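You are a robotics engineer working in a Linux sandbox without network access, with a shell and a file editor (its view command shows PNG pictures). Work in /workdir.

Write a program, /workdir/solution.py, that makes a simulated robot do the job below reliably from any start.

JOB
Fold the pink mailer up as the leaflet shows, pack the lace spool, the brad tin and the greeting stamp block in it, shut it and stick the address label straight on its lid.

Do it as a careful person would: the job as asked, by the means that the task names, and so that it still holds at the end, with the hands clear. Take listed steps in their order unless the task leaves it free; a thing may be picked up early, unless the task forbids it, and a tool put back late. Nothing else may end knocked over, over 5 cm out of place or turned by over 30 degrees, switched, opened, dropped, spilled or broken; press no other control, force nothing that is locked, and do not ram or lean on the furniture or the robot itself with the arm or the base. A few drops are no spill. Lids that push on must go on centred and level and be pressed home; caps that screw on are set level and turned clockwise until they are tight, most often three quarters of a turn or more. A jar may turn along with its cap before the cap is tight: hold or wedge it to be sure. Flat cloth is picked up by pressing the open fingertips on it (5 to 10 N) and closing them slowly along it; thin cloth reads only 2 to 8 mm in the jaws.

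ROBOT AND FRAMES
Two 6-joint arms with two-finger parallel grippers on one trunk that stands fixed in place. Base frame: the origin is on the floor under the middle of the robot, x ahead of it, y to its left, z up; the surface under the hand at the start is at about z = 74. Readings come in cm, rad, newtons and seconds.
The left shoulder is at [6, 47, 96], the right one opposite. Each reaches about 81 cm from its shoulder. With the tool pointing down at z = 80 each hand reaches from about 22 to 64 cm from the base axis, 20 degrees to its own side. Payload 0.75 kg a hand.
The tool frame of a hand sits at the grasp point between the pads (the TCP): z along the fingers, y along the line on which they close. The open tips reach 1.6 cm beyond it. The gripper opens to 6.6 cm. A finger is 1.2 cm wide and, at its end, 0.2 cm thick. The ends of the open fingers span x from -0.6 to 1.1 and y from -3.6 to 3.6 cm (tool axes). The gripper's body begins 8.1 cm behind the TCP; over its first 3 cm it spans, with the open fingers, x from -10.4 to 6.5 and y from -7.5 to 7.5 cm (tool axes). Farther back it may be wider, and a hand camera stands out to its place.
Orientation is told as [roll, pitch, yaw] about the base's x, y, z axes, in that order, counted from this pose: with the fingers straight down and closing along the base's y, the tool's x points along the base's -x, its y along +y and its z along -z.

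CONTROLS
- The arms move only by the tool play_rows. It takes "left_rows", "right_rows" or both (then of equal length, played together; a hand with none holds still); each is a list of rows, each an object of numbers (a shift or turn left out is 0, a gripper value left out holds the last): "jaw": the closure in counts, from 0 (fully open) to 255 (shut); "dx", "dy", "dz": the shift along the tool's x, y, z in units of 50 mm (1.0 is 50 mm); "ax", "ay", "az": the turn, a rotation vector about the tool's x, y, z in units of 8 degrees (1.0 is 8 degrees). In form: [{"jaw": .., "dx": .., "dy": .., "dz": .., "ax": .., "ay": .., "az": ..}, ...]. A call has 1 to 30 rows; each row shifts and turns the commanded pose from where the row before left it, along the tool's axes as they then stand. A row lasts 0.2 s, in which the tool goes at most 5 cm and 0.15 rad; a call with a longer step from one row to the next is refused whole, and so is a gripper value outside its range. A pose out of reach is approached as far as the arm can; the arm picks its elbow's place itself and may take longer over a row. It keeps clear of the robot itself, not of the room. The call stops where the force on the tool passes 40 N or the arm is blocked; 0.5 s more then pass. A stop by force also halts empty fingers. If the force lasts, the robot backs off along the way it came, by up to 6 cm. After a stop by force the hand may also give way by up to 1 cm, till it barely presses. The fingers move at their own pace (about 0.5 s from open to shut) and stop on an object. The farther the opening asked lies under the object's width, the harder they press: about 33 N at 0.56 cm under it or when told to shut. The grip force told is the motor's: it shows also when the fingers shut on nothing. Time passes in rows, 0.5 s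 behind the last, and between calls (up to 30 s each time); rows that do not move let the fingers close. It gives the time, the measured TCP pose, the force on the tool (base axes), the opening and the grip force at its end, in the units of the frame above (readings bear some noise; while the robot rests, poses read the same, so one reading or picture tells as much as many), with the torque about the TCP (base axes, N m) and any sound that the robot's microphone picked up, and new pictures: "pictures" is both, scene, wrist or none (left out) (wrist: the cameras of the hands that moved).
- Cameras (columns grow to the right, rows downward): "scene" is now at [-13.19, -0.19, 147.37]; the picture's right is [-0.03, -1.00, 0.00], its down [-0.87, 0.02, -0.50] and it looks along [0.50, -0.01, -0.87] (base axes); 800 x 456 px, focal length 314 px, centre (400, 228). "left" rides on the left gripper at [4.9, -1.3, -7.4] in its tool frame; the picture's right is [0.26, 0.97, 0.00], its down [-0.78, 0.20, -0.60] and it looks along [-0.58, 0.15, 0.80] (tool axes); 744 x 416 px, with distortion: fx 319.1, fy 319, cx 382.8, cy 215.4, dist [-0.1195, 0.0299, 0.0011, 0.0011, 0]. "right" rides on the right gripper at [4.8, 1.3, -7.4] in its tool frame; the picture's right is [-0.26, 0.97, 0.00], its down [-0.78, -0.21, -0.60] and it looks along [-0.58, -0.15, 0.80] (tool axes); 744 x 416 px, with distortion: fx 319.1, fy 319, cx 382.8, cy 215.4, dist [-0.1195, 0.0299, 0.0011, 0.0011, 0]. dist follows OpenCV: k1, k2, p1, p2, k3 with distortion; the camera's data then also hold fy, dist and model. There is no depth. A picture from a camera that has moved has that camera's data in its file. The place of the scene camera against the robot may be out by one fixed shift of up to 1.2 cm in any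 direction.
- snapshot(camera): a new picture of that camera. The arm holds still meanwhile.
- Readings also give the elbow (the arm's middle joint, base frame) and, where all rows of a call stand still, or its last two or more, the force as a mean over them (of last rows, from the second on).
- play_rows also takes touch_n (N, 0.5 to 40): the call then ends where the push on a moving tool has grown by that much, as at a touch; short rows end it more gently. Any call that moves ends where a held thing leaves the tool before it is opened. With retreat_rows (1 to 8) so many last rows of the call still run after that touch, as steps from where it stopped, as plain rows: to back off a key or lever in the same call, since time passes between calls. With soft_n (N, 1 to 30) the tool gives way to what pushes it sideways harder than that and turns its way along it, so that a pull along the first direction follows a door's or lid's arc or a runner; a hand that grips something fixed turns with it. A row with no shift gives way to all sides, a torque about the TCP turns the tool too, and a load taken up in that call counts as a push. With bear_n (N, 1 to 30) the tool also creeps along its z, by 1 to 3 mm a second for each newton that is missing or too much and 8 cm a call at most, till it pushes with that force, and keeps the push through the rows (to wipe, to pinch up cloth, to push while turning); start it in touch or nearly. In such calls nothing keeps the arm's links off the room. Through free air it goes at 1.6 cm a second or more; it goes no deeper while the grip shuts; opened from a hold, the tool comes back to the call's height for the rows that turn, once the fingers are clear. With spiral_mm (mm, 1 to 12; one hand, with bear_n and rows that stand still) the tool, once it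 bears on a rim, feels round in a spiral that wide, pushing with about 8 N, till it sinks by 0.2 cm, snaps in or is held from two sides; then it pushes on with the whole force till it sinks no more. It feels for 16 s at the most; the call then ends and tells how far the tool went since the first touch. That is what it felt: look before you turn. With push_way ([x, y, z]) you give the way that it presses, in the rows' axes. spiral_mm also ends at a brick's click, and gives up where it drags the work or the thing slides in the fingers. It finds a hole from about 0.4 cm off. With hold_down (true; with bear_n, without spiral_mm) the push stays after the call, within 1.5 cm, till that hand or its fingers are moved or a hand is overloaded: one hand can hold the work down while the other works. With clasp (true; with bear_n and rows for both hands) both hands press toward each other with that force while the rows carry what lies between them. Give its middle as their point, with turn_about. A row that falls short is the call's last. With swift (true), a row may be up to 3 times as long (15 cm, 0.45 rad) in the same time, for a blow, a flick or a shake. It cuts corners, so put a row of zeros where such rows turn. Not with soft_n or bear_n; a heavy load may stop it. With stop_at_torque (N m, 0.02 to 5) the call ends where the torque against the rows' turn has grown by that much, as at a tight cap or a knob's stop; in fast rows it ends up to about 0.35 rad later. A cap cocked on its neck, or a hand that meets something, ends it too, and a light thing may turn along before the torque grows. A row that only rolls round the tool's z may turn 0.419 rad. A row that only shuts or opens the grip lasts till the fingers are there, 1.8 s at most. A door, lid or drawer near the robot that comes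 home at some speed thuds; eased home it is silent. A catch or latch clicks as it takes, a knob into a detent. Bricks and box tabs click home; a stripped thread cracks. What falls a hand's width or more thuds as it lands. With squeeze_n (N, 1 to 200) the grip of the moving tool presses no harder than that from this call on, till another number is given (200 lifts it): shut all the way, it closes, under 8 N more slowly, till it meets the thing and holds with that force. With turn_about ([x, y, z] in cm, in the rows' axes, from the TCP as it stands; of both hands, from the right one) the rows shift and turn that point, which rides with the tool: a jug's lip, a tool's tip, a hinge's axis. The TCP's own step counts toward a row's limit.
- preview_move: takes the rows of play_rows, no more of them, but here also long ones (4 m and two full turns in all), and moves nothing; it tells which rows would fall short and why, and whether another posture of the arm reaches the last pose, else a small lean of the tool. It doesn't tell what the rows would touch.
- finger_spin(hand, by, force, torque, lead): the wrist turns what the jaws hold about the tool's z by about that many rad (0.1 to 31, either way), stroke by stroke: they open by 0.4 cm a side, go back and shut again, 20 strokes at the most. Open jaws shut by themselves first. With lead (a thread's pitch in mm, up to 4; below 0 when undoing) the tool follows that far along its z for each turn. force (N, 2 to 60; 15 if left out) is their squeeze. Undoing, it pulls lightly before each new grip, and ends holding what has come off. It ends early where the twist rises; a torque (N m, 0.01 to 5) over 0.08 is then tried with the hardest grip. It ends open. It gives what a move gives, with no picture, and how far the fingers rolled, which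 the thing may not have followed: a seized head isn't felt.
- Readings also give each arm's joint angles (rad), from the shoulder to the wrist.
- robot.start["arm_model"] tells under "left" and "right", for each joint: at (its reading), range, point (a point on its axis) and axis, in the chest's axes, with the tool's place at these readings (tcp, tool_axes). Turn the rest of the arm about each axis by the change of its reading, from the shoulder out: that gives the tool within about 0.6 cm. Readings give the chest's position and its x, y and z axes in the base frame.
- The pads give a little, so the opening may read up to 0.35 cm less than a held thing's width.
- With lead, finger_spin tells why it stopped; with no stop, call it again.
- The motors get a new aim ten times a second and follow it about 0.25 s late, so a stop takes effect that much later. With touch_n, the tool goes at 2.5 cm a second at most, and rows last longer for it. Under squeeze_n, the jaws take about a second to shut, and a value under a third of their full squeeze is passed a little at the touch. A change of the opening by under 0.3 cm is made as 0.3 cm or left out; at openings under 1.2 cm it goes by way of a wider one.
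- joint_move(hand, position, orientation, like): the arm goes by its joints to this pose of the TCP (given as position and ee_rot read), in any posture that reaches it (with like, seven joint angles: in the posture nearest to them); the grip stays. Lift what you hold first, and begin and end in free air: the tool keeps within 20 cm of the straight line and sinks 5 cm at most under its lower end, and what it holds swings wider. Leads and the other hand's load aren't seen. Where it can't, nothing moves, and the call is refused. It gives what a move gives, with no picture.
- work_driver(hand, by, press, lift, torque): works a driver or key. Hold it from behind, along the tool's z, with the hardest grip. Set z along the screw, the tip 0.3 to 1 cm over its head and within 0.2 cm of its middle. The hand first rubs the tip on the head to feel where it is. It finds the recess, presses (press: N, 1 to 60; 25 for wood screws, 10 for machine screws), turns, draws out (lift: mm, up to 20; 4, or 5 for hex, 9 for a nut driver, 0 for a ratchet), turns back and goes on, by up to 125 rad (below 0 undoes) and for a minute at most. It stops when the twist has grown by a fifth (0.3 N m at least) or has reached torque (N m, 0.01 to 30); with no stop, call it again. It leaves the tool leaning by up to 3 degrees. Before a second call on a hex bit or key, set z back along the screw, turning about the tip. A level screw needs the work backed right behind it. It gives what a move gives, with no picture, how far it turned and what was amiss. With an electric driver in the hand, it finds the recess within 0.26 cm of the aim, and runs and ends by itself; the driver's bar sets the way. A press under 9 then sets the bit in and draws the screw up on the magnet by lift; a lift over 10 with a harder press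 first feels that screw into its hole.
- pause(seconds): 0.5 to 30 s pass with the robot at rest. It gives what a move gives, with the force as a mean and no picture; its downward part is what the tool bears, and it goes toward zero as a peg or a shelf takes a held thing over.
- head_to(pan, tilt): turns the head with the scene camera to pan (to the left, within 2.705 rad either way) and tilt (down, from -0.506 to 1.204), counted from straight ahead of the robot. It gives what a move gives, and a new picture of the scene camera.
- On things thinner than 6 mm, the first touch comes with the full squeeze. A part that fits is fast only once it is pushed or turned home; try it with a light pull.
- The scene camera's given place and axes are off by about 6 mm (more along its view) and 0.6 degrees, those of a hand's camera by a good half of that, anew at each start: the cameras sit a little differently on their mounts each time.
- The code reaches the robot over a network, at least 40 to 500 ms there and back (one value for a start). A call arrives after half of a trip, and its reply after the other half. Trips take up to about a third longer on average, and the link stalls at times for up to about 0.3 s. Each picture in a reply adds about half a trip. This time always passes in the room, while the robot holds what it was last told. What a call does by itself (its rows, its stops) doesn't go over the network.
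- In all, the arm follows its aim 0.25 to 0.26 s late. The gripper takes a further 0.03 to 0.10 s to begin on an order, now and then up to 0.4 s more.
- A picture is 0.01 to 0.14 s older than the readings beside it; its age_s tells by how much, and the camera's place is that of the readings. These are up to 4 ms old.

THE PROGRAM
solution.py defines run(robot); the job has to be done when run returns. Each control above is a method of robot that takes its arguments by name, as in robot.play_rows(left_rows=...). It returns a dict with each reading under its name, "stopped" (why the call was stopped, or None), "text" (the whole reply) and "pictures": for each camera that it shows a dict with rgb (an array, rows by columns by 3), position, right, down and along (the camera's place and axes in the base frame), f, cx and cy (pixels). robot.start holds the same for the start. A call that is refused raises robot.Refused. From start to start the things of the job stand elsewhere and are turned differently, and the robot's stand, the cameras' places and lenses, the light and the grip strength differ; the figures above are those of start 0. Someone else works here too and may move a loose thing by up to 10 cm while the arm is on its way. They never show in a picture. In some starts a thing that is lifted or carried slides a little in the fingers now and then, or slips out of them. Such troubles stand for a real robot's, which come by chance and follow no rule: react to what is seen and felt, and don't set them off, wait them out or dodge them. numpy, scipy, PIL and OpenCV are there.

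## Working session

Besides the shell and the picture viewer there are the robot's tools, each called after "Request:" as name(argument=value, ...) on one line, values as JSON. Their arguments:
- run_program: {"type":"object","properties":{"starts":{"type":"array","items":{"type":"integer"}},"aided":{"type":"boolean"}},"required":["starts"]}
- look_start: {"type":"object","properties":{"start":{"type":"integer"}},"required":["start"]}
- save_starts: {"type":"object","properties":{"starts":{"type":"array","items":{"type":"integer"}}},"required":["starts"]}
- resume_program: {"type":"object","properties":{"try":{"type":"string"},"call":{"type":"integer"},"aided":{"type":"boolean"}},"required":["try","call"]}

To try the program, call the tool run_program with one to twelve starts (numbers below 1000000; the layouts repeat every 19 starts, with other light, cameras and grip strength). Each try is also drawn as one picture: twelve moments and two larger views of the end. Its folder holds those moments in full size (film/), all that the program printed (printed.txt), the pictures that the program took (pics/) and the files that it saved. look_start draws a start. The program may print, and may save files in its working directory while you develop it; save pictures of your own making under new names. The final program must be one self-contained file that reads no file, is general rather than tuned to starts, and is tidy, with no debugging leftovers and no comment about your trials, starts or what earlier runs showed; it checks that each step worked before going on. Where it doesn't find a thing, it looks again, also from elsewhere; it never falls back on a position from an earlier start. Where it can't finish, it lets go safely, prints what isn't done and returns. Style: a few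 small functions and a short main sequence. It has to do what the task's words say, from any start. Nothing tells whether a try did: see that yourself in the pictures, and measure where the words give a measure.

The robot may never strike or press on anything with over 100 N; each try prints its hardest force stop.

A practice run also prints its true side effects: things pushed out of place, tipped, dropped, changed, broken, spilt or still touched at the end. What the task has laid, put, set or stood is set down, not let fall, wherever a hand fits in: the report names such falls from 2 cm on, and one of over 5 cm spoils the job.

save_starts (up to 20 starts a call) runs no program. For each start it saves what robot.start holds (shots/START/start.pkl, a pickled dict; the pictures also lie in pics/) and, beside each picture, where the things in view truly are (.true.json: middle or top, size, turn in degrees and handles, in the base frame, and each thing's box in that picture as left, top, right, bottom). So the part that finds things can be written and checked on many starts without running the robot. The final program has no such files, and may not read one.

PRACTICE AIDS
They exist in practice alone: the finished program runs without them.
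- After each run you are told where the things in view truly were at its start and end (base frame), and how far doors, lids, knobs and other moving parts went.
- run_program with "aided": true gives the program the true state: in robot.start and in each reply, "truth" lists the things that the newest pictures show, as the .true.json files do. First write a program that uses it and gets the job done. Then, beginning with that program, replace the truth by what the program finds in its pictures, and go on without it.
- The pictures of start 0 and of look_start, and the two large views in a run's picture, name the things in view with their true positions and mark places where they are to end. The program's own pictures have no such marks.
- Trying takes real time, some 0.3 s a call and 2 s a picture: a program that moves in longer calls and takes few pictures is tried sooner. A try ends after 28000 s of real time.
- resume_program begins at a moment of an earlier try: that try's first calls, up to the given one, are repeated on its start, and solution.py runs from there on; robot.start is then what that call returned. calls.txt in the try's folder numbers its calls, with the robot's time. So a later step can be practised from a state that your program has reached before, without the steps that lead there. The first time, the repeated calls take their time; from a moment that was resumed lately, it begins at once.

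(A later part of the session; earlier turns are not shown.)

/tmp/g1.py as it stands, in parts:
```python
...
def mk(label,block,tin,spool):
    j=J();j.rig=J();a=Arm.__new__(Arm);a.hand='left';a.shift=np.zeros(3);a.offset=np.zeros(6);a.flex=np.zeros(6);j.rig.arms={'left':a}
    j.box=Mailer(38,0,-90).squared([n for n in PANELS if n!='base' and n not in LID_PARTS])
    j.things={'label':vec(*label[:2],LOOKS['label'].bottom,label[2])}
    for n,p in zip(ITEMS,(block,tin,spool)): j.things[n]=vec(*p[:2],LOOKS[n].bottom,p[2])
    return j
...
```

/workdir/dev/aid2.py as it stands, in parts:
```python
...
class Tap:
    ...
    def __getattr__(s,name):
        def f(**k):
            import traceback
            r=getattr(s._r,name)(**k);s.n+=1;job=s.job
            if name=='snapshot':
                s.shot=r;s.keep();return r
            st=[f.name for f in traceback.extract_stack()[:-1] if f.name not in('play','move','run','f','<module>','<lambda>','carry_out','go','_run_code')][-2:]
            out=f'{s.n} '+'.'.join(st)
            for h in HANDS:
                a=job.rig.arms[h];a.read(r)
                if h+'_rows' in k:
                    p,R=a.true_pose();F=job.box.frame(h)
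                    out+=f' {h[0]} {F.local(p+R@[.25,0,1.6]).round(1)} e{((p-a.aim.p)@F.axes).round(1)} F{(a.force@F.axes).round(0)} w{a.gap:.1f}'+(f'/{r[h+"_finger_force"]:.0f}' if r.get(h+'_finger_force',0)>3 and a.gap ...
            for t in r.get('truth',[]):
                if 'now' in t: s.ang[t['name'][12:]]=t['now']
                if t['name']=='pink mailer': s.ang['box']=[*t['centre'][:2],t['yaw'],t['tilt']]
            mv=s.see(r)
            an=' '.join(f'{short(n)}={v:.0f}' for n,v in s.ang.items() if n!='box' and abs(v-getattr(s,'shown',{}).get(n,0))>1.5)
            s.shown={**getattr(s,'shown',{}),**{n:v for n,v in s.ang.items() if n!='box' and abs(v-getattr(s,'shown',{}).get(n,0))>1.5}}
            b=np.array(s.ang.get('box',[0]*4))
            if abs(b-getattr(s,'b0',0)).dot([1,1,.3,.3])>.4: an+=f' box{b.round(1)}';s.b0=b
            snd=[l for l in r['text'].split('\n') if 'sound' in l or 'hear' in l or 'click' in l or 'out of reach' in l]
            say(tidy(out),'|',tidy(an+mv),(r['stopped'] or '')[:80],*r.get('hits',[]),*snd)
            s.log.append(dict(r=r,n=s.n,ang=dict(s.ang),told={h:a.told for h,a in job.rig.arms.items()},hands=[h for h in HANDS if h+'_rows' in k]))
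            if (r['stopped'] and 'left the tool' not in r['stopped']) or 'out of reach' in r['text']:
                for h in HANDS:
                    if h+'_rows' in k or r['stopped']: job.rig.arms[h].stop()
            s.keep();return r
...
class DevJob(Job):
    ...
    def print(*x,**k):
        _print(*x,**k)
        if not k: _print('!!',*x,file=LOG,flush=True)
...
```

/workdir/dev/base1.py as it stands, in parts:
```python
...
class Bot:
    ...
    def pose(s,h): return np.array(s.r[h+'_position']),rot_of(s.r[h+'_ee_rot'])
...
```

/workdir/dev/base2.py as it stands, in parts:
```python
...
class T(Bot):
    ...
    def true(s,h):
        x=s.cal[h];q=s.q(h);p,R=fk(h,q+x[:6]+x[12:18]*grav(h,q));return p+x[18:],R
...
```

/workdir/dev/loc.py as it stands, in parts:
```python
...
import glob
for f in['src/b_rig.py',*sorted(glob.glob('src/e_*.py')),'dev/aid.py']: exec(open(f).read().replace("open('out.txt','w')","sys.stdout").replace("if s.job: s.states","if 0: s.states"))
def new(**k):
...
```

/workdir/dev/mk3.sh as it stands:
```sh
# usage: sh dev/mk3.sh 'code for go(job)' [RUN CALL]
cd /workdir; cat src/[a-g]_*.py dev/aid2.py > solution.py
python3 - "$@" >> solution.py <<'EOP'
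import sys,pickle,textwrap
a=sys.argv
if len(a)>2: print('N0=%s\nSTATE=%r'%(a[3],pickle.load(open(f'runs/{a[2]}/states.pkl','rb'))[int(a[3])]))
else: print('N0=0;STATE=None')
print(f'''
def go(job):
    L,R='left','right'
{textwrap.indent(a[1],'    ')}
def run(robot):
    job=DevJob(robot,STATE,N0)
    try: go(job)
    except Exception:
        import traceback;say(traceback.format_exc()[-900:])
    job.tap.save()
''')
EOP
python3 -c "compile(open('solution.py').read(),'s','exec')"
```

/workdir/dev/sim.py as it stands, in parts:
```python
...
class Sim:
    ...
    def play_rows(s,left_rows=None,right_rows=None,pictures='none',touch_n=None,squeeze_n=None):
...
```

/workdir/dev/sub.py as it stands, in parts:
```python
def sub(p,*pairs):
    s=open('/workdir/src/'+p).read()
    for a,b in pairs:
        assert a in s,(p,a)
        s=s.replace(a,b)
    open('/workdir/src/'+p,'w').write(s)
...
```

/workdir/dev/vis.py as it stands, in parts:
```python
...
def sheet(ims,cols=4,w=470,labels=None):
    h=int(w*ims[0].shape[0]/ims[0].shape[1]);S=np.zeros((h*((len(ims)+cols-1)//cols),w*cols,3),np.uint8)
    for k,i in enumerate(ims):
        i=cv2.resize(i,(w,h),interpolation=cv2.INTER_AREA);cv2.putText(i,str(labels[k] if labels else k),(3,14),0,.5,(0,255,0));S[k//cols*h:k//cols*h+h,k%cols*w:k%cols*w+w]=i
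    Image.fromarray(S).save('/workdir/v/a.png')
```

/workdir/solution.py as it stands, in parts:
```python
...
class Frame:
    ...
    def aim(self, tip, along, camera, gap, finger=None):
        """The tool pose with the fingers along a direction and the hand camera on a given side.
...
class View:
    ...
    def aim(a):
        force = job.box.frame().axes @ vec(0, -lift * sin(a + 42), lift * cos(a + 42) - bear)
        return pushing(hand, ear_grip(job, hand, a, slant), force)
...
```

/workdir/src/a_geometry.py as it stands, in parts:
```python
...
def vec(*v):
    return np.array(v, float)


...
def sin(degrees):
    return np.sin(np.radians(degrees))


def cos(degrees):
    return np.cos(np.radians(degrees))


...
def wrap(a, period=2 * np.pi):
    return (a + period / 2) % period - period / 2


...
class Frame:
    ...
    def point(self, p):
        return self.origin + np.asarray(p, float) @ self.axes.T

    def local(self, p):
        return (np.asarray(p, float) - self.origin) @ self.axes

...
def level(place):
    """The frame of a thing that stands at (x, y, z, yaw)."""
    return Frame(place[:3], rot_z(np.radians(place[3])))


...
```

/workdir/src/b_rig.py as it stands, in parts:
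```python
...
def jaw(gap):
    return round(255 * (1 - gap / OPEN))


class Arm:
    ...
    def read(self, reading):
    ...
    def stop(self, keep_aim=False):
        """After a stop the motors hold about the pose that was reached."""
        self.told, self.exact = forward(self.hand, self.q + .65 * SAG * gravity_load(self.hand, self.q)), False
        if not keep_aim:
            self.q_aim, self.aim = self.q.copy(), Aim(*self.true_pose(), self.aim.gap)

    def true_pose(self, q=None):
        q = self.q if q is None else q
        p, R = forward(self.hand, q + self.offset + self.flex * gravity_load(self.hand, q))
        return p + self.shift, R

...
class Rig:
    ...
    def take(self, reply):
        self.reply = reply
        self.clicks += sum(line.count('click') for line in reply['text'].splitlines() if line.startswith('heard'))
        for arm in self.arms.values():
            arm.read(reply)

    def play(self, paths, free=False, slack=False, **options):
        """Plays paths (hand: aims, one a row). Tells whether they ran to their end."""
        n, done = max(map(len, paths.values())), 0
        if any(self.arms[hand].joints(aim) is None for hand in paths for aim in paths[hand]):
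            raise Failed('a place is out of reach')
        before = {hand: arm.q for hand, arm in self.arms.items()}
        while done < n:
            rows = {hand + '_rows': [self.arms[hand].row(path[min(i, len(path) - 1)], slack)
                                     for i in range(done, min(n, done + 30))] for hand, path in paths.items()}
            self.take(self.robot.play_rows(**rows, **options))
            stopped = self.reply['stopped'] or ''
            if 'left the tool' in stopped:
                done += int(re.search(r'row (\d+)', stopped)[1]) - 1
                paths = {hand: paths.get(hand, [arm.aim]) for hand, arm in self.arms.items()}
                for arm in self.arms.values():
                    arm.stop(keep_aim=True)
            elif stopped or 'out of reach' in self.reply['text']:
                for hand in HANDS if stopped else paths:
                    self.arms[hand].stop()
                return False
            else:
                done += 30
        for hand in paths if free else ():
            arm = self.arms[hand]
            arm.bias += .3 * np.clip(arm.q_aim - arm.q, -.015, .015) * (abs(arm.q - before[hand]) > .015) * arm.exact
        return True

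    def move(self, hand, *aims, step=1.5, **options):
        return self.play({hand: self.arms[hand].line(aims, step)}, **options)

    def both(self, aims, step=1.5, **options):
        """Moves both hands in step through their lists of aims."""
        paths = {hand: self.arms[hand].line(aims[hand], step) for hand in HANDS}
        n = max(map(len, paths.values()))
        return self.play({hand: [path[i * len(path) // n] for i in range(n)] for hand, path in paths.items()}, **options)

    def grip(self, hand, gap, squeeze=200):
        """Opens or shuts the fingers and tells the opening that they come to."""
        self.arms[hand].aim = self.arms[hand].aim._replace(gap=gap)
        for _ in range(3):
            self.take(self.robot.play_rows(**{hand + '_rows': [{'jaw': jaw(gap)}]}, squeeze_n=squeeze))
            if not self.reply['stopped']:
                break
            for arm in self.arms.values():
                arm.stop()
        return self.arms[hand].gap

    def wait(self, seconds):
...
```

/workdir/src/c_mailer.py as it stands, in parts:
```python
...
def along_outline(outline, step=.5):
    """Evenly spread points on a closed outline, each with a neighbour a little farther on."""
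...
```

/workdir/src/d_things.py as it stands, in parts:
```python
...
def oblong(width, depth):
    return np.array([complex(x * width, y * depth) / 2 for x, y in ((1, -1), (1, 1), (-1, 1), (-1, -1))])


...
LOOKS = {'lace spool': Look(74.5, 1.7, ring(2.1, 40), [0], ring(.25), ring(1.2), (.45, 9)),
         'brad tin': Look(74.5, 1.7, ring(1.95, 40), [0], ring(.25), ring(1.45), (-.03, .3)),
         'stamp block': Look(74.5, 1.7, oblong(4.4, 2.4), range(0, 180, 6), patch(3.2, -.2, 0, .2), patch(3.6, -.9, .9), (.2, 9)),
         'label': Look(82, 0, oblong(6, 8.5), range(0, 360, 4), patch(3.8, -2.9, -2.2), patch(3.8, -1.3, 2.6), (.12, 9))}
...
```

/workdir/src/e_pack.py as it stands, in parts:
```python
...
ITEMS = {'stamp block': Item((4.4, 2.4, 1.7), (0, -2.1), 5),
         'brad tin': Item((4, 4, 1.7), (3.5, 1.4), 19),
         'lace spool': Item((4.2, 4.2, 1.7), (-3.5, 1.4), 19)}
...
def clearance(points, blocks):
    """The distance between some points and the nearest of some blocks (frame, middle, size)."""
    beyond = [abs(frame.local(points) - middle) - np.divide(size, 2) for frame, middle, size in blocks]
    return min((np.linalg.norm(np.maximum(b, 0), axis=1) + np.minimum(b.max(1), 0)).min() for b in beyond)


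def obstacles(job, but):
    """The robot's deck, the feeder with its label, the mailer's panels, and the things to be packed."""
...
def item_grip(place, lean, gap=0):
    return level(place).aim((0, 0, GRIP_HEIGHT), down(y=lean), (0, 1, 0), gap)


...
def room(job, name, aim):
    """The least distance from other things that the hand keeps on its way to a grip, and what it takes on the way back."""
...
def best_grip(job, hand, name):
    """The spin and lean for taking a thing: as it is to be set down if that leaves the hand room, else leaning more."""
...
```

Request:
resume_program(try="104_start84", call=271, aided=true)

```text
start 84: the program ran to its end; ended at 686 s after 7 calls; force stops 1, the hardest at 45 N; side effects: swap box left side is still touched; swap box left inner is still touched; picture: runs/105_start84/film.png
truly, at the start (base frame, cm): pink mailer middle [26.3, -1.1, 74.1], turned -110.0 degrees; lace spool middle [30.7, 39.5, 75.3], turned 84.0 degrees; pink mailer inside top [26.7, -1.3, 74.3], turned -110.0 degrees; brad tin middle [29.7, 30.1, 75.3], turned -96.0 degrees; greeting stamp block middle [35.2, 34.2, 75.3], turned -96.0 degrees; address label middle [42.0, 33.5, 82.0], turned -96.0 degrees; pink mailer back wall middle [34.6, -4.1, 74.1], turned to -0.0 degrees (shut 90.0, open 0.0); pink mailer left back ear middle [38.4, 6.7, 74.1], turned to 0.0 degrees (shut 90.0, open 0.0); pink mailer lid middle [42.7, -7.1, 74.1], turned to -0.0 degrees (shut 90.0, open 0.0); pink mailer left outer wall middle [30.6, 10.6, 74.1], turned to -0.0 degrees (shut 90.0, open 0.0); pink mailer left lid wing middle [46.4, 2.8, 74.1], turned to 0.0 degrees (shut 90.0, open 0.0); pink mailer left wall top middle [31.8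, 13.9, 74.1], turned to 0.0 degrees (shut 90.0, open 0.0); pink mailer right back ear middle [30.6, -14.9, 74.1], turned to 0.0 degrees (shut 90.0, open 0.0); pink mailer left inner wall middle [33.0, 17.1, 74.1], turned to 0.0 degrees (shut 90.0, open 0.0); pink mailer front wall middle [18.1, 1.9, 74.1], turned to 0.0 degrees (shut 90.0, open 0.0); pink mailer left front ear middle [22.1, 12.6, 74.1], turned to -0.0 degrees (shut 90.0, open 0.0)
truly, at the end (base frame, cm): pink mailer middle [37.9, -5.4, 74.2], turned -90.0 degrees; lace spool middle [30.7, 39.5, 75.3], turned 84.0 degrees; pink mailer inside top [38.3, -5.4, 74.3], turned -90.0 degrees; brad tin middle [29.7, 30.1, 75.3], turned -96.0 degrees; greeting stamp block middle [35.2, 34.2, 75.3], turned -96.0 degrees; address label middle [42.0, 33.5, 82.0], turned -96.0 degrees; pink mailer left front ear middle [34.6, 3.6, 77.3], turned to 89.5 degrees (shut 90.0, open 0.0); pink mailer left inner wall middle [37.9, 3.3, 77.4], turned to 98.1 degrees (shut 90.0, open 0.0); pink mailer left outer wall middle [37.9, 4.0, 77.3], turned to 89.7 degrees (shut 90.0, open 0.0); pink mailer left wall top middle [37.9, 3.7, 80.5], turned to 82.3 degrees (shut 90.0, open 0.0); pink mailer left back ear middle [41.1, 3.7, 77.2], turned to 89.5 degrees (shut 90.0, open 0.0); pink mailer front wall middle [32.1, -5.4, 77.3], turned to 87.6 degrees (shut 90.0, open 0.0); pink mailer left lid wing middle [43.8, 5.2, 86.0], turned to 0.0 degrees (shut 90.0, open 0.0); pink mailer back wall middle [43.6, -5.3, 77.4], turned to 88.8 degrees (shut 90.0, open 0.0); pink mailer lid middle [43.8, -5.3, 86.0], turned to -0.0 degrees (shut 90.0, open 0.0); pink mailer right lid wing middle [43.9, -15.8, 86.1], turned to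 0.1 degrees (shut 90.0, open 0.0)
truly, parts that move: pink mailer back wall turns from 90 (shut) to 0 (open) degrees: -0 at the start, -0 to 88.9 on the way, 88.8 at the end; pink mailer left back ear turns from 90 (shut) to 0 (open) degrees: 0 at the start, 0 to 150.7 on the way, 89.5 at the end; pink mailer lid turns from 90 (shut) to 0 (open) degrees: -0 at the start, -0 to -0 on the way, -0 at the end; pink mailer left outer wall turns from 90 (shut) to 0 (open) degrees: -0 at the start, -0 to 90.4 on the way, 89.7 at the end; pink mailer left lid wing turns from 90 (shut) to 0 (open) degrees: 0 at the start, 0 to 0.1 on the way, 0 at the end; pink mailer left wall top turns from 90 (shut) to 0 (open) degrees: 0 at the start, 0 to 98.1 on the way, 82.3 at the end; pink mailer right back ear turns from 90 (shut) to 0 (open) degrees: 0 at the start, -0.1 to 154.4 on the way, 89.5 at the end; pink mailer left inner wall turns from 90 (shut) to 0 (open) degrees: 0 at the start, 0 to 109.9 on the way, 98.1 at the end
```

```bash
cd /workdir && cut -c1-200 $(ls -d runs/*/ | tail -1)out.txt
```

```text
272 _run_module_as_main.grip r [8.8 -0.5 1.1] e[-1.5 1.3 2.1] F[0 0 -1] w2.0 | bw=89 lbe=90 low=90 lwt=82 rbe=90 liw=98 fw=88 lfe=90 row=90 rwt=76 rfe=90 riw=103 box[38.8 -4.6 -88 0]  right hand out o
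   miss [0. 0. 0. 0. 0. 0.] False
273 _run_module_as_main r [9.7 -1.3 0.3] e[0.8 -0.8 -1.1] F[-10 5 7] w2.1 | rwt=79 box[38.5 -4.9 -89 0] 
   miss [-0.44  0.95 -5.44  3.18  6.96 -4.65] False
274 _run_module_as_main r [10.5 -2.2 5.5] e[1.5 -1.7 -2.5] F[-3 0 -5] w3.1 | riw=101 box[38 -5.4 -90 1] 
   miss [-0.77  0.71 -7.6   2.28  7.39 -3.21] False
275 _run_module_as_main r [10.8 -2.2 11.5] e[1.8 -1.7 -2.5] F[-1 1 -4] w3.0 |  
   miss [-0.42  2.04 -8.83  1.38  7.08 -2.53] False
276 tr r [10.7 -2.1 12.6] e[1.7 -1.6 -2.4] F[0 1 -3] w3.0 |  
277 travel.restate |  box[37.9 -5.4 -90 0] 
278 tr r [22.9 -0.5 19.1] e[0 0.1 0.1] F[-2 4 -1] w6.6 |  
   miss [ 0.05  0.24 -0.11 -0.11  0.45 -0.21] True
```

```bash
cd /workdir && cat dev/sub.py && python3 - <<'E'
exec(open('dev/sub.py').read())
sub('b_rig.py',
("""        for hand in paths if free else ():
            arm = self.arms[hand]
            arm.bias += .3 * np.clip(arm.q_aim - arm.q, -.015, .015) * (abs(arm.q - before[hand]) > .015) * arm.exact
""","""        for hand in paths if free else ():
            self.arms[hand].arrive(before[hand])
"""),
("""    def true_pose(self, q=None):
""","""    def arrive(self, start):
        \"\"\"Learns from a small miss at the end of a free move; a large one means that the motors hold another pose than counted.\"\"\"
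        miss = self.q_aim - self.q
        self.exact &= abs(miss).max() < .03
        self.bias += .3 * np.clip(miss, -.015, .015) * (abs(self.q - start) > .015) * self.exact

    def true_pose(self, q=None):
"""),
("""        self.arms[hand].aim = self.arms[hand].aim._replace(gap=gap)
        for _ in range(3):
            self.take(self.robot.play_rows(**{hand + '_rows': [{'jaw': jaw(gap)}]}, squeeze_n=squeeze))
            if not self.reply['stopped']:
                break
            for arm in self.arms.values():
                arm.stop()
        return self.arms[hand].gap
""","""        arm = self.arms[hand]
        arm.aim = arm.aim._replace(gap=gap)
        for _ in range(3):
            self.take(self.robot.play_rows(**{hand + '_rows': [{'jaw': jaw(gap)}]}, squeeze_n=squeeze))
            if 'out of reach' in self.reply['text']:
                arm.told, arm.exact = (arm.told[0], arm.pose[1]), False
            if not self.reply['stopped']:
                break
            for each in self.arms.values():
                each.stop()
        return arm.gap
"""))
sub('../dev/aid2.py',("if (r['stopped'] and 'left the tool' not in r['stopped']) or 'out of reach' in r['text']:","if r['stopped'] and 'left the tool' not in r['stopped']:"))
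E
sh dev/mk3.sh 'side=job.box.frame(R);a=job.rig.arms[R]
def at(u,z,gap,lean=4,force=(0,0,0)): return pushing(R,side.aim((u,-.5,z),down(x=-lean,y=10),(0,1,0),gap,finger=(-1,0,0)),side.axes@force)
def show(): say("   miss",np.degrees(a.q_aim-a.q),a.exact)
job.rig.grip(R,2);show()
job.rig.move(R,at(8,1.4,2,lean=0),step=.5);show()
job.rig.move(R,at(7.5,8,3,lean=0));show()
job.rig.move(R,at(7.5,14,3,lean=0));show()
job.park(R);show()' 104_start84 271; grep -c 'def arrive' solution.py
```

```text
def sub(p,*pairs):
    s=open('/workdir/src/'+p).read()
    for a,b in pairs:
        assert a in s,(p,a)
        s=s.replace(a,b)
    open('/workdir/src/'+p,'w').write(s)
def cut(p,a,b,new):
    s=open('/workdir/src/'+p).read();i=s.index(a);j=s.index(b,i) if b else len(s)
    open('/workdir/src/'+p,'w').write(s[:i]+new+s[j:])
1
```

Request:
resume_program(try="104_start84", call=271, aided=true)

```text
start 84: the program ran to its end; ended at 687 s after 7 calls; force stops 0; side effects: swap box left side is still touched; swap box left inner is still touched; picture: runs/106_start84/film.png
truly, at the start (base frame, cm): pink mailer middle [26.3, -1.1, 74.1], turned -110.0 degrees; lace spool middle [30.7, 39.5, 75.3], turned 84.0 degrees; pink mailer inside top [26.7, -1.3, 74.3], turned -110.0 degrees; brad tin middle [29.7, 30.1, 75.3], turned -96.0 degrees; greeting stamp block middle [35.2, 34.2, 75.3], turned -96.0 degrees; address label middle [42.0, 33.5, 82.0], turned -96.0 degrees; pink mailer back wall middle [34.6, -4.1, 74.1], turned to -0.0 degrees (shut 90.0, open 0.0); pink mailer left back ear middle [38.4, 6.7, 74.1], turned to 0.0 degrees (shut 90.0, open 0.0); pink mailer lid middle [42.7, -7.1, 74.1], turned to -0.0 degrees (shut 90.0,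 open 0.0); pink mailer left outer wall middle [30.6, 10.6, 74.1], turned to -0.0 degrees (shut 90.0, open 0.0); pink mailer left lid wing middle [46.4, 2.8, 74.1], turned to 0.0 degrees (shut 90.0, open 0.0); pink mailer left wall top middle [31.8, 13.9, 74.1], turned to 0.0 degrees (shut 90.0, open 0.0); pink mailer right back ear middle [30.6, -14.9, 74.1], turned to 0.0 degrees (shut 90.0, open 0.0); pink mailer left inner wall middle [33.0, 17.1, 74.1], turned to 0.0 degrees (shut 90.0, open 0.0); pink mailer front wall middle [18.1, 1.9, 74.1], turned to 0.0 degrees (shut 90.0, open 0.0); pink mailer left front ear middle [22.1, 12.6, 74.1], turned to -0.0 degrees (shut 90.0, open 0.0)
truly, at the end (base frame, cm): pink mailer middle [38.8, -4.6, 74.1], turned -89.0 degrees; lace spool middle [30.7, 39.5, 75.3], turned 84.0 degrees; pink mailer inside top [39.2, -4.6, 74.3], turned -89.0 degrees; brad tin middle [29.7, 30.1, 75.3], turned -96.0 degrees; greeting stamp block middle [35.2, 34.2, 75.3], turned -96.0 degrees; address label middle [42.0, 33.5, 82.0], turned -96.0 degrees; pink mailer left front ear middle [35.3, 4.3, 77.3], turned to 89.7 degrees (shut 90.0, open 0.0); pink mailer left inner wall middle [38.6, 4.0, 77.4], turned to 98.2 degrees (shut 90.0, open 0.0); pink mailer left outer wall middle [38.5, 4.7, 77.3], turned to 90.2 degrees (shut 90.0, open 0.0); pink mailer left wall top middle [38.6, 4.3, 80.5], turned to 82.2 degrees (shut 90.0, open 0.0); pink mailer left back ear middle [41.8, 4.4, 77.2], turned to 89.7 degrees (shut 90.0, open 0.0); pink mailer front wall middle [33.0, -4.8, 77.3], turned to 87.8 degrees (shut 90.0, open 0.0); pink mailer left lid wing middle [44.4, 6.0, 86.0], turned to 0.0 degrees (shut 90.0, open 0.0);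 pink mailer back wall middle [44.5, -4.5, 77.3], turned to 88.8 degrees (shut 90.0, open 0.0); pink mailer lid middle [44.7, -4.5, 85.9], turned to -0.0 degrees (shut 90.0, open 0.0); pink mailer right lid wing middle [45.0, -15.0, 86.0], turned to 0.1 degrees (shut 90.0, open 0.0)
truly, parts that move: pink mailer back wall turns from 90 (shut) to 0 (open) degrees: -0 at the start, -0 to 88.8 on the way, 88.8 at the end; pink mailer left back ear turns from 90 (shut) to 0 (open) degrees: 0 at the start, 0 to 89.7 on the way, 89.7 at the end; pink mailer lid turns from 90 (shut) to 0 (open) degrees: -0 at the start, -0 to -0 on the way, -0 at the end; pink mailer left outer wall turns from 90 (shut) to 0 (open) degrees: -0 at the start, -0 to 90.2 on the way, 90.2 at the end; pink mailer left lid wing turns from 90 (shut) to 0 (open) degrees: 0 at the start, 0 to 0 on the way, 0 at the end; pink mailer left wall top turns from 90 (shut) to 0 (open) degrees: 0 at the start, 0 to 82.2 on the way, 82.2 at the end; pink mailer right back ear turns from 90 (shut) to 0 (open) degrees: 0 at the start, 0 to 0 on the way, 0 at the end; pink mailer left inner wall turns from 90 (shut) to 0 (open) degrees: 0 at the start, 0 to 98.2 on the way, 98.2 at the end
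```

```bash
cd /workdir && cut -c1-200 $(ls -d runs/*/ | tail -1)out.txt; cp dev/final_098.py solution.py; ls runs/102_start94/pics/*.png | tail -40 | xargs -n1 basename | tr '\n' ' '; cat runs/102_start94/printed.txt
```

```text
272 _run_module_as_main.grip r [8.8 -0.5 1.1] e[-1.5 1.3 2.1] F[0 0 -1] w2.0 | bw=89 lbe=90 low=90 lwt=82 rbe=90 liw=98 fw=88 lfe=90 row=90 rwt=76 rfe=90 riw=103 box[38.8 -4.6 -88 0]  right hand out o
   miss [0.07 2.05 1.28 0.26 0.87 0.71] False
273 _run_module_as_main r [8.7 -0.2 1.9] e[-0.3 0.2 0.4] F[-4 3 -2] w2.0 | rwt=79 riw=100 
   miss [-0.09  1.02 -1.17  0.96  2.4  -0.83] False
274 _run_module_as_main r [9.1 -0.6 8.1] e[0.1 -0.1 0.1] F[0 0 -4] w3.0 |  
   miss [-0.01  0.92 -1.48  0.36  1.75 -0.57] False
275 _run_module_as_main r [9.2 -0.6 14.1] e[0.3 -0.2 0.1] F[-1 0 -4] w3.0 |  
   miss [ 0.02  1.53 -2.33  0.41  2.44 -1.08] False
276 tr r [9.2 -0.6 15.2] e[0.3 -0.1 0.1] F[-1 0 -2] w3.0 |  
277 travel.restate |  
278 tr r [22.9 -0.5 19.1] e[0 0.1 0.1] F[-2 5 0] w6.6 |  
   miss [ 0.01  0.14  0.02 -0.02  0.29 -0.08] True
329_left.png 338_left.png 339_right.png 341_left.png 343_left.png 345_left.png 347_left.png 349_left.png 351_left.png 353_left.png 355_left.png 358_left.png 360_left.png 362_left.png 367_left.png 368_right.png 370_left.png 372_left.png 374_left.png 376_left.png 378_left.png 381_left.png 383_left.png 385_left.png 387_left.png 389_left.png 391_left.png 396_left.png 397_right.png 399_left.png 401_left.png 403_left.png 405_left.png 408_left.png 410_left.png 412_left.png 414_left.png 416_left.png 418_left.png 420_left.png packing the stamp block: the fingers missed the stamp block
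packing the stamp block: the stamp block is nowhere to be seen
packing the stamp block: the stamp block is nowhere to be seen
packing the stamp block: the stamp block is nowhere to be seen
Not done: packing the stamp block, packing the brad tin, packing the lace spool, the tuck flap, the right wing, the left wing, shutting the lid, the label, pressing the label on
```

```bash
cd /workdir; ls runs/102_start94/pics/*.png | tail -50 | head -12 | xargs -n1 basename | tr '\n' ' '; python3 - <<'E'
exec(open('dev/vis.py').read())
import os
fs=sorted(glob.glob('runs/102_start94/pics/*.png'))
k=[i for i,f in enumerate(fs) if '329_left' in f][0]
fs=[f for f in fs[k-4:k+14] if 'left' in f][:12]
sheet([np.array(Image.open(f).convert('RGB')) for f in fs],cols=3,w=520,labels=[os.path.basename(f)[:5] for f in fs])
E
```

```text
277_right.png 286_right.png 287_right.png 309_right.png 310_right.png 320_left.png 321_right.png 323_left.png 325_left.png 327_left.png 329_left.png 338_left.png 
```

View /workdir/v/a.png

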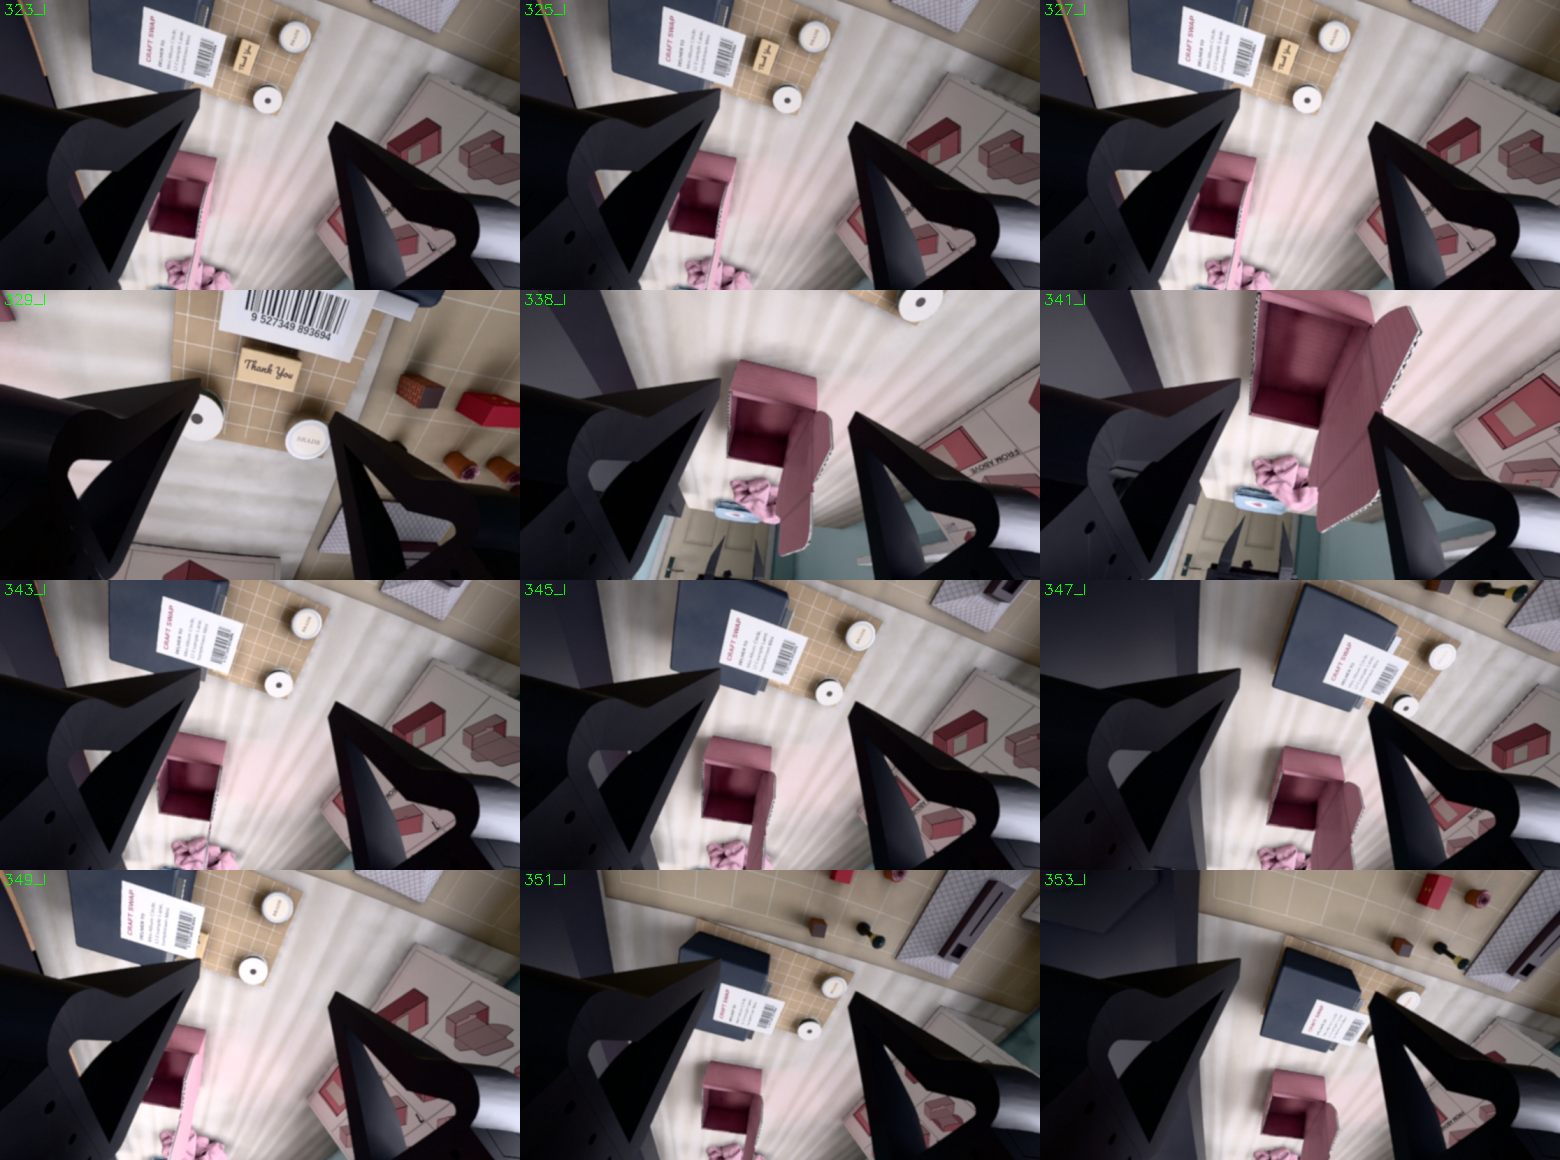

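```bash
cd /workdir && cat /tmp/g1.py; grep -h 'label middle' -o -m1 runs/10*/printed.txt | head -2; python3 - <<'E'
import glob,json,numpy as np
for k in range(19):
    fs=glob.glob(f'shots/{k}/pics/*scene*.true.json')+glob.glob(f'shots/{k}/*scene*.true.json')
    if not fs: continue
    T=json.load(open(fs[0]));T=T if isinstance(T,list) else T.get('things',T)
    d={t['name']:t for t in T}
    if 'address label' not in d: print(k,'no label');continue
    l=d['address label'];a=np.radians(l['yaw']);R=np.array([[np.cos(a),-np.sin(a)],[np.sin(a),np.cos(a)]])
    print(k,np.round(l['centre'][:2],1),round(l['yaw']),[ (np.round((np.array(d[n]['centre'][:2])-l['centre'][:2])@R,1).tolist(),round((d[n]['yaw']-l['yaw'])%360)) for n in('greeting stamp block','brad tin','lace spool') if n in d])
E
sed -n '286,300p' runs/102_start94/calls.txt | tr '\n' ';'; grep -n snapshot runs/102_start94/calls.txt | sed -n '70,100p' | cut -d: -f1 | tr '\n' ' '
```

```text
exec(open('dev/vis.py').read())
class J: pass
def mk(label,block,tin,spool):
    j=J();j.rig=J();a=Arm.__new__(Arm);a.hand='left';a.shift=np.zeros(3);a.offset=np.zeros(6);a.flex=np.zeros(6);j.rig.arms={'left':a}
    j.box=Mailer(38,0,-90).squared([n for n in PANELS if n!='base' and n not in LID_PARTS])
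    j.things={'label':vec(*label[:2],LOOKS['label'].bottom,label[2])}
    for n,p in zip(ITEMS,(block,tin,spool)): j.things[n]=vec(*p[:2],LOOKS[n].bottom,p[2])
    return j
def tell(j,n):
    t=time.time();s,l=best_grip(j,'left',n);return f"{n[:5]} spin {wrap(s-j.things['label'][3],360):4.0f} lean {l:3.0f} room {room(j,n,item_grip((*j.things[n][:3],s),l,ITEMS[n].size[0]+2)):.1f} ({time.time()-t:.1f}s)"
if __name__=='__main__':
  for L in [((37.7,29.8,-95),(30.8,30.3,-95),(25.5,26,0),(26.2,35.4,0)),((37.7,29.8,-95),(32.5,34.3,-94),(25.5,26,0),(26.2,35.4,0)),
   ((50.9,30.4,-93),(44,30.7,-93),(38.8,26.3,0),(39.3,35.7,0)),((38.8,29.8,84),(45.7,29.2,84),(51.1,33.4,0),(50.2,24,0)),((41,34.8,-87),(34.2,34.5,-87),(29.5,29.5,0),(29,38.9,0)),
   ((46.5,29.9,-93),(42.5,30,-93),(34.5,25.7,0),(34.9,35.1,0)),((46.5,29.9,-93),(41.5,27,-60),(34.5,25.7,0),(41,33,0))]:
    j=mk(*L);out=[]
    for n in ITEMS:
        out.append(tell(j,n));del j.things[n]
    print(L[0],L[1],' | '.join(out))
0 [39.6 29.4] -92 [([0.0, -6.8], 0), ([4.7, -11.8], 0), ([-4.7, -11.8], 180)]
1 [41.7 28.2] -94 [([-0.0, -6.9], 0), ([4.6, -11.9], 0), ([-4.8, -11.9], 180)]
2 [46.7 27.2] -98 [([-0.1, -6.8], 0), ([4.7, -11.9], 0), ([-4.7, -11.8], 180)]
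3 [41.  34.8] -87 [([-0.1, -6.8], 0), ([4.7, -11.8], 0), ([-4.7, -11.8], 180)]
4 [35.6 25.6] -88 [([-0.0, -6.9], 0), ([4.7, -11.9], 0), ([-4.7, -11.8], 180)]
5 [42.7 27.6] -100 [([-0.0, -6.8], 0), ([4.7, -11.9], 0), ([-4.7, -11.8], 180)]
6 [37.6 29.8] -95 [([0.1, -6.8], 0), ([4.8, -11.7], 0), ([-4.6, -11.8], 180)]
7 [40.7 33. ] -97 [([0.0, -6.8], 0), ([4.7, -11.8], 0), ([-4.7, -11.9], 180)]
8 [42.  33.5] -96 [([0.0, -6.8], 0), ([4.7, -11.9], 0), ([-4.8, -11.9], 180)]
9 [49.6 25.8] -90 [([-0.0, -6.8], 0), ([4.8, -11.8], 0), ([-4.6, -11.8], 180)]
10 [46.5 29.9] -93 [([0.1, -6.8], 0), ([4.7, -11.9], 0), ([-4.6, -11.9], 180)]
11 [50.9 30.4] -93 [([0.1, -6.9], 0), ([4.7, -11.9], 0), ([-4.7, -11.9], 180)]
12 [47.  28.3] -97 [([-0.1, -6.9], 0), ([4.7, -11.9], 0), ([-4.8, -11.9], 180)]
13 [48.9 29.4] -89 [([-0.0, -6.8], 0), ([4.7, -11.9], 0), ([-4.7, -11.8], 180)]
14 [44.4 29.2] -92 [([0.0, -6.9], 0), ([4.7, -11.9], 0), ([-4.7, -11.9], 180)]
15 [44.5 28.7] -101 [([-0.1, -6.8], 0), ([4.5, -11.9], 0), ([-4.8, -11.8], 180)]
16 [45.7 30.4] -88 [([-0.0, -6.9], 0), ([4.6, -12.0], 0), ([-4.8, -11.8], 180)]
17 [40.6 29.8] -96 [([-0.1, -6.8], 0), ([4.7, -11.9], 0), ([-4.8, -11.8], 180)]
18 [38.8 29.8] 84 [([0.1, -6.9], 0), ([4.8, -11.9], 0), ([-4.6, -11.9], 180)]
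286 707.1 s play_rows;287 707.3 s snapshot;288 708.8 s play_rows;289 710.8 s play_rows;290 714.7 s play_rows;291 715.7 s play_rows;292 717.0 s play_rows;293 718.7 s play_rows;294 723.1 s play_rows;295 723.3 s snapshot;296 723.7 s snapshot;297 726.4 s play_rows;298 726.6 s snapshot;299 729.8 s play_rows;300 730.0 s snapshot;236 237 246 247 267 268 278 279 281 283 285 287 295 296 298 300 302 304 306 308 310 312 314 316 318 323 324 326 328 330 332 
```

```bash
cd /workdir && cat > /tmp/g2.py <<'E'
__name__='x';exec(open('/tmp/g1.py').read())
LAY=[(39.6,29.4,-92),(41.7,28.2,-94),(46.7,27.2,-98),(41,34.8,-87),(35.6,25.6,-88),(42.7,27.6,-100),(37.6,29.8,-95),(40.7,33,-97),(42,33.5,-96),(49.6,25.8,-90),(46.5,29.9,-93),(50.9,30.4,-93),(47,28.3,-97),(48.9,29.4,-89),(44.4,29.2,-92),(44.5,28.7,-101),(45.7,30.4,-88),(40.6,29.8,-96),(38.8,29.8,84)]
def cases(n,seed=0):
    g=np.random.default_rng(seed);out=[]
    while len(out)<n:
        L=LAY[g.integers(19)];F=level((*L[:2],0,L[2]));P=[vec(*F.point((x,y,0))[:2],L[2]) for x,y in((0,-6.8),(4.7,-11.9),(-4.7,-11.9))]
        k=g.choice([0,0,1,2]);a=g.uniform(0,6.28);P[k]+=vec(*g.uniform(4,9)*vec(np.cos(a),np.sin(a)),g.uniform(-25,25))
        j=mk(L,*P);name=list(ITEMS)[k]
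        for o in list(ITEMS)[:k]: del j.things[o]
        o=LOOKS[name].outline if k else oblong(4.4,2.4)
        pts=along_outline(np.column_stack([o.real,o.imag]))[:,0];pts=level(j.things[name]).point(np.column_stack([pts,0*pts[:,0]+1]))
        if clearance(pts,obstacles(j,name)[:2]+obstacles(j,name)[21:])>.05 and P[k][0]>22: out.append((j,name))
    return out
def where(j,n): return (n[:5],j.things['label'][[0,1,3]].round().tolist(),level(j.things['label']).local(j.things[n][:3])[:2].round(1).tolist(),round(j.things[n][3]-j.things['label'][3]))
E
cat > /tmp/g3.py <<'E'
exec(open('/tmp/g2.py').read())
print(len(obstacles(mk(LAY[0],*[(0,0,0)]*3),'x')))
rs=[]
for j,n in cases(120):
    try: s,l=best_grip(j,'left',n);r=room(j,n,item_grip((*j.things[n][:3],s),l,ITEMS[n].size[0]+2))
    except Failed: s,l,r=0,0,-9
    rs.append(r)
    if r<.4: print(*where(j,n),f'spin {wrap(s-j.things["label"][3],360):.0f} lean {l:.0f} room {r:.1f}')
rs=np.array(rs);print([(t,(rs<t).mean().round(2)) for t in(-.3,0,.4,.7)])
E
time python3 /tmp/g3.py; cat > solution.py <<'E'
def run(robot):
    robot.play_rows(left_rows=[{}],pictures='both')
E
```

```text
22
brad  [47.0, 28.0, -97.0] [7.0, -4.2] -25 spin -5 lean 34 room 0.3
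brad  [47.0, 28.0, -97.0] [-1.2, -15.7] -8 spin 172 lean 4 room 0.1
stamp [46.0, 30.0, -88.0] [5.0, -5.5] -22 spin -22 lean 35 room 0.4
stamp [41.0, 30.0, -96.0] [4.6, -8.7] 22 spin -158 lean 20 room -0.3
stamp [41.0, 35.0, -87.0] [8.5, -8.4] 23 spin -157 lean 20 room -0.3
stamp [36.0, 26.0, -88.0] [-7.9, -5.6] 21 spin -159 lean -10 room 0.2
brad  [41.0, 30.0, -96.0] [3.1, -4.3] 1 spin 21 lean 19 room 0.0
stamp [47.0, 28.0, -97.0] [-2.8, -15.2] 3 spin -177 lean 5 room 0.2
stamp [47.0, 27.0, -98.0] [-6.4, -9.4] 3 spin -177 lean 20 room -0.4
stamp [44.0, 29.0, -101.0] [3.1, -4.2] -7 spin -7 lean 35 room 0.3
stamp [47.0, 27.0, -98.0] [4.8, -9.3] 10 spin -170 lean 20 room -0.5
stamp [50.0, 26.0, -90.0] [-2.8, -12.6] 24 spin -156 lean 20 room -0.8
stamp [39.0, 30.0, 84.0] [7.1, -8.9] -15 spin -15 lean 20 room 0.1
stamp [46.0, 30.0, -88.0] [5.2, -4.0] -9 spin -9 lean 35 room 0.1
stamp [41.0, 33.0, -97.0] [-2.6, -13.0] -19 spin 161 lean 20 room -0.8
stamp [41.0, 35.0, -87.0] [7.6, -9.5] 24 spin -156 lean 20 room -0.8
stamp [42.0, 34.0, -96.0] [-2.1, -12.6] 4 spin -176 lean 20 room -0.8
stamp [39.0, 30.0, 84.0] [-2.3, -13.9] 16 spin 16 lean 20 room -0.6
stamp [36.0, 26.0, -88.0] [-7.8, -10.7] -15 spin 165 lean 20 room -0.8
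stamp [43.0, 28.0, -100.0] [-4.5, -11.6] -4 spin 176 lean 20 room -0.8
stamp [50.0, 26.0, -90.0] [4.5, -14.3] 11 spin -169 lean 20 room -0.6
brad  [42.0, 28.0, -94.0] [-3.2, -11.3] -16 spin 144 lean 19 room -0.8
stamp [44.0, 29.0, -101.0] [5.0, -10.2] 6 spin -174 lean 20 room -0.8
stamp [51.0, 30.0, -93.0] [-4.9, -8.2] 10 spin -170 lean -10 room 0.2
brad  [44.0, 29.0, -92.0] [-3.7, -9.2] 9 spin -31 lean 34 room -0.8
stamp [49.0, 29.0, -89.0] [3.0, -12.7] -7 spin -7 lean 35 room -0.8
stamp [46.0, 30.0, -93.0] [-0.3, -11.7] 24 spin -156 lean 20 room -0.8
stamp [41.0, 30.0, -96.0] [2.5, -10.8] -24 spin 156 lean 20 room -0.8
stamp [42.0, 28.0, -94.0] [0.7, -11.7] 14 spin -166 lean 5 room -0.7
stamp [42.0, 28.0, -94.0] [-3.8, -10.2] -11 spin 169 lean 20 room -0.8
stamp [50.0, 26.0, -90.0] [-7.7, -10.6] -1 spin 179 lean 20 room -0.8
brad  [42.0, 34.0, -96.0] [-2.6, -16.1] -12 spin 168 lean 4 room 0.2
[(-0.3, np.float64(0.17)), (0, np.float64(0.18)), (0.4, np.float64(0.27)), (0.7, np.float64(0.3))]
real	0m47.759s
user	0m45.995s
sys	0m1.779s
```

Request:
resume_program(try="102_start94", call=294, aided=true)

```text
start 94: the program ran to its end; ended at 724 s after 1 calls; force stops 0; side effects: none; picture: runs/107_start94/film.png
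truly, at the start (base frame, cm): pink mailer middle [26.2, -3.9, 74.1], turned -86.0 degrees; lace spool middle [50.2, 24.0, 75.3], turned -96.0 degrees; pink mailer inside top [26.6, -3.9, 74.3], turned -86.0 degrees; brad tin middle [51.1, 33.3, 75.3], turned 84.0 degrees; greeting stamp block middle [45.7, 29.2, 75.3], turned 84.0 degrees; address label middle [38.8, 29.8, 82.0], turned 84.0 degrees; pink mailer back wall middle [35.0, -3.4, 74.1], turned to -0.0 degrees (shut 90.0, open 0.0); pink mailer lid middle [43.6, -2.8, 74.1], turned to -0.0 degrees (shut 90.0, open 0.0); pink mailer left back ear middle [34.1, 8.1, 74.1], turned to 0.0 degrees (shut 90.0, open 0.0); pink mailer left lid wing middle [43.0, 7.7, 74.1], turned to 0.0 degrees (shut 90.0, open 0.0); label feeder middle [34.8, 30.2, 78.2], turned 84.0 degrees; pink mailer right back ear middle [35.6, -14.9, 74.1], turned to 0.0 degrees (shut 90.0, open 0.0); brick chimney middle [45.5, 41.5, 75.7], turned -82.0 degrees; pink mailer left outer wall middle [25.4, 8.5, 74.1], turned to -0.0 degrees (shut 90.0, open 0.0); pink mailer right lid wing middle [44.3, -13.3, 74.1], turned to 0.0 degrees (shut 90.0, open 0.0); little street lamp middle [52.0, 43.0, 77.8], turned 90.0 degrees
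truly, at the end (base frame, cm): pink mailer middle [38.7, 0.0, 74.1], turned -90.0 degrees; lace spool middle [50.2, 24.1, 75.3], turned -95.0 degrees; pink mailer inside top [39.1, 0.0, 74.3], turned -90.0 degrees; brad tin middle [51.1, 33.5, 75.3], turned 85.0 degrees; greeting stamp block middle [41.5, 25.8, 75.3], turned 82.0 degrees; address label middle [38.8, 29.9, 82.0], turned 85.0 degrees; pink mailer right lid wing middle [44.6, -10.5, 86.0], turned to 0.0 degrees (shut 90.0, open 0.0); pink mailer left lid wing middle [44.4, 10.5, 86.0], turned to 0.0 degrees (shut 90.0, open 0.0); label feeder middle [34.8, 30.3, 78.2], turned 85.0 degrees; pink mailer right wall top middle [38.8, -9.1, 80.5], turned to 87.3 degrees (shut 90.0, open 0.0); pink mailer left wall top middle [38.7, 9.0, 80.5], turned to 87.2 degrees (shut 90.0, open 0.0); pink mailer right outer wall middle [38.8, -9.4, 77.3], turned to 89.6 degrees (shut 90.0, open 0.0); pink mailer right inner wall middle [38.8, -8.7, 77.4], turned to 92.0 degrees (shut 90.0, open 0.0); pink mailer right back ear middle [42.0, -9.0, 77.2], turned to 89.5 degrees (shut 90.0, open 0.0); brown project board middle [40.9, 29.7, 74.2], turned 85.0 degrees; pink mailer right front ear middle [35.7, -9.1, 77.2], turned to 89.5 degrees (shut 90.0, open 0.0)
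truly, parts that move: pink mailer back wall turns from 90 (shut) to 0 (open) degrees: -0 at the start, -0 to 89.3 on the way, 89.3 at the end; pink mailer lid turns from 90 (shut) to 0 (open) degrees: -0 at the start, -0 to 0.2 on the way, 0.2 at the end; pink mailer left back ear turns from 90 (shut) to 0 (open) degrees: 0 at the start, 0 to 155.6 on the way, 89.5 at the end; pink mailer left lid wing turns from 90 (shut) to 0 (open) degrees: 0 at the start, 0 to 0 on the way, 0 at the end; pink mailer right back ear turns from 90 (shut) to 0 (open) degrees: 0 at the start, 0 to 151.6 on the way, 89.5 at the end; pink mailer left outer wall turns from 90 (shut) to 0 (open) degrees: -0 at the start, -0 to 90.4 on the way, 89.6 at the end; pink mailer right lid wing turns from 90 (shut) to 0 (open) degrees: 0 at the start, 0 to 0 on the way, 0 at the end; pink mailer left inner wall turns from 90 (shut) to 0 (open) degrees: 0 at the start, 0 to 110.5 on the way, 92.1 at the end
```

```bash
cd /workdir && cp dev/final_098.py solution.py
```

```text
(no output)
```

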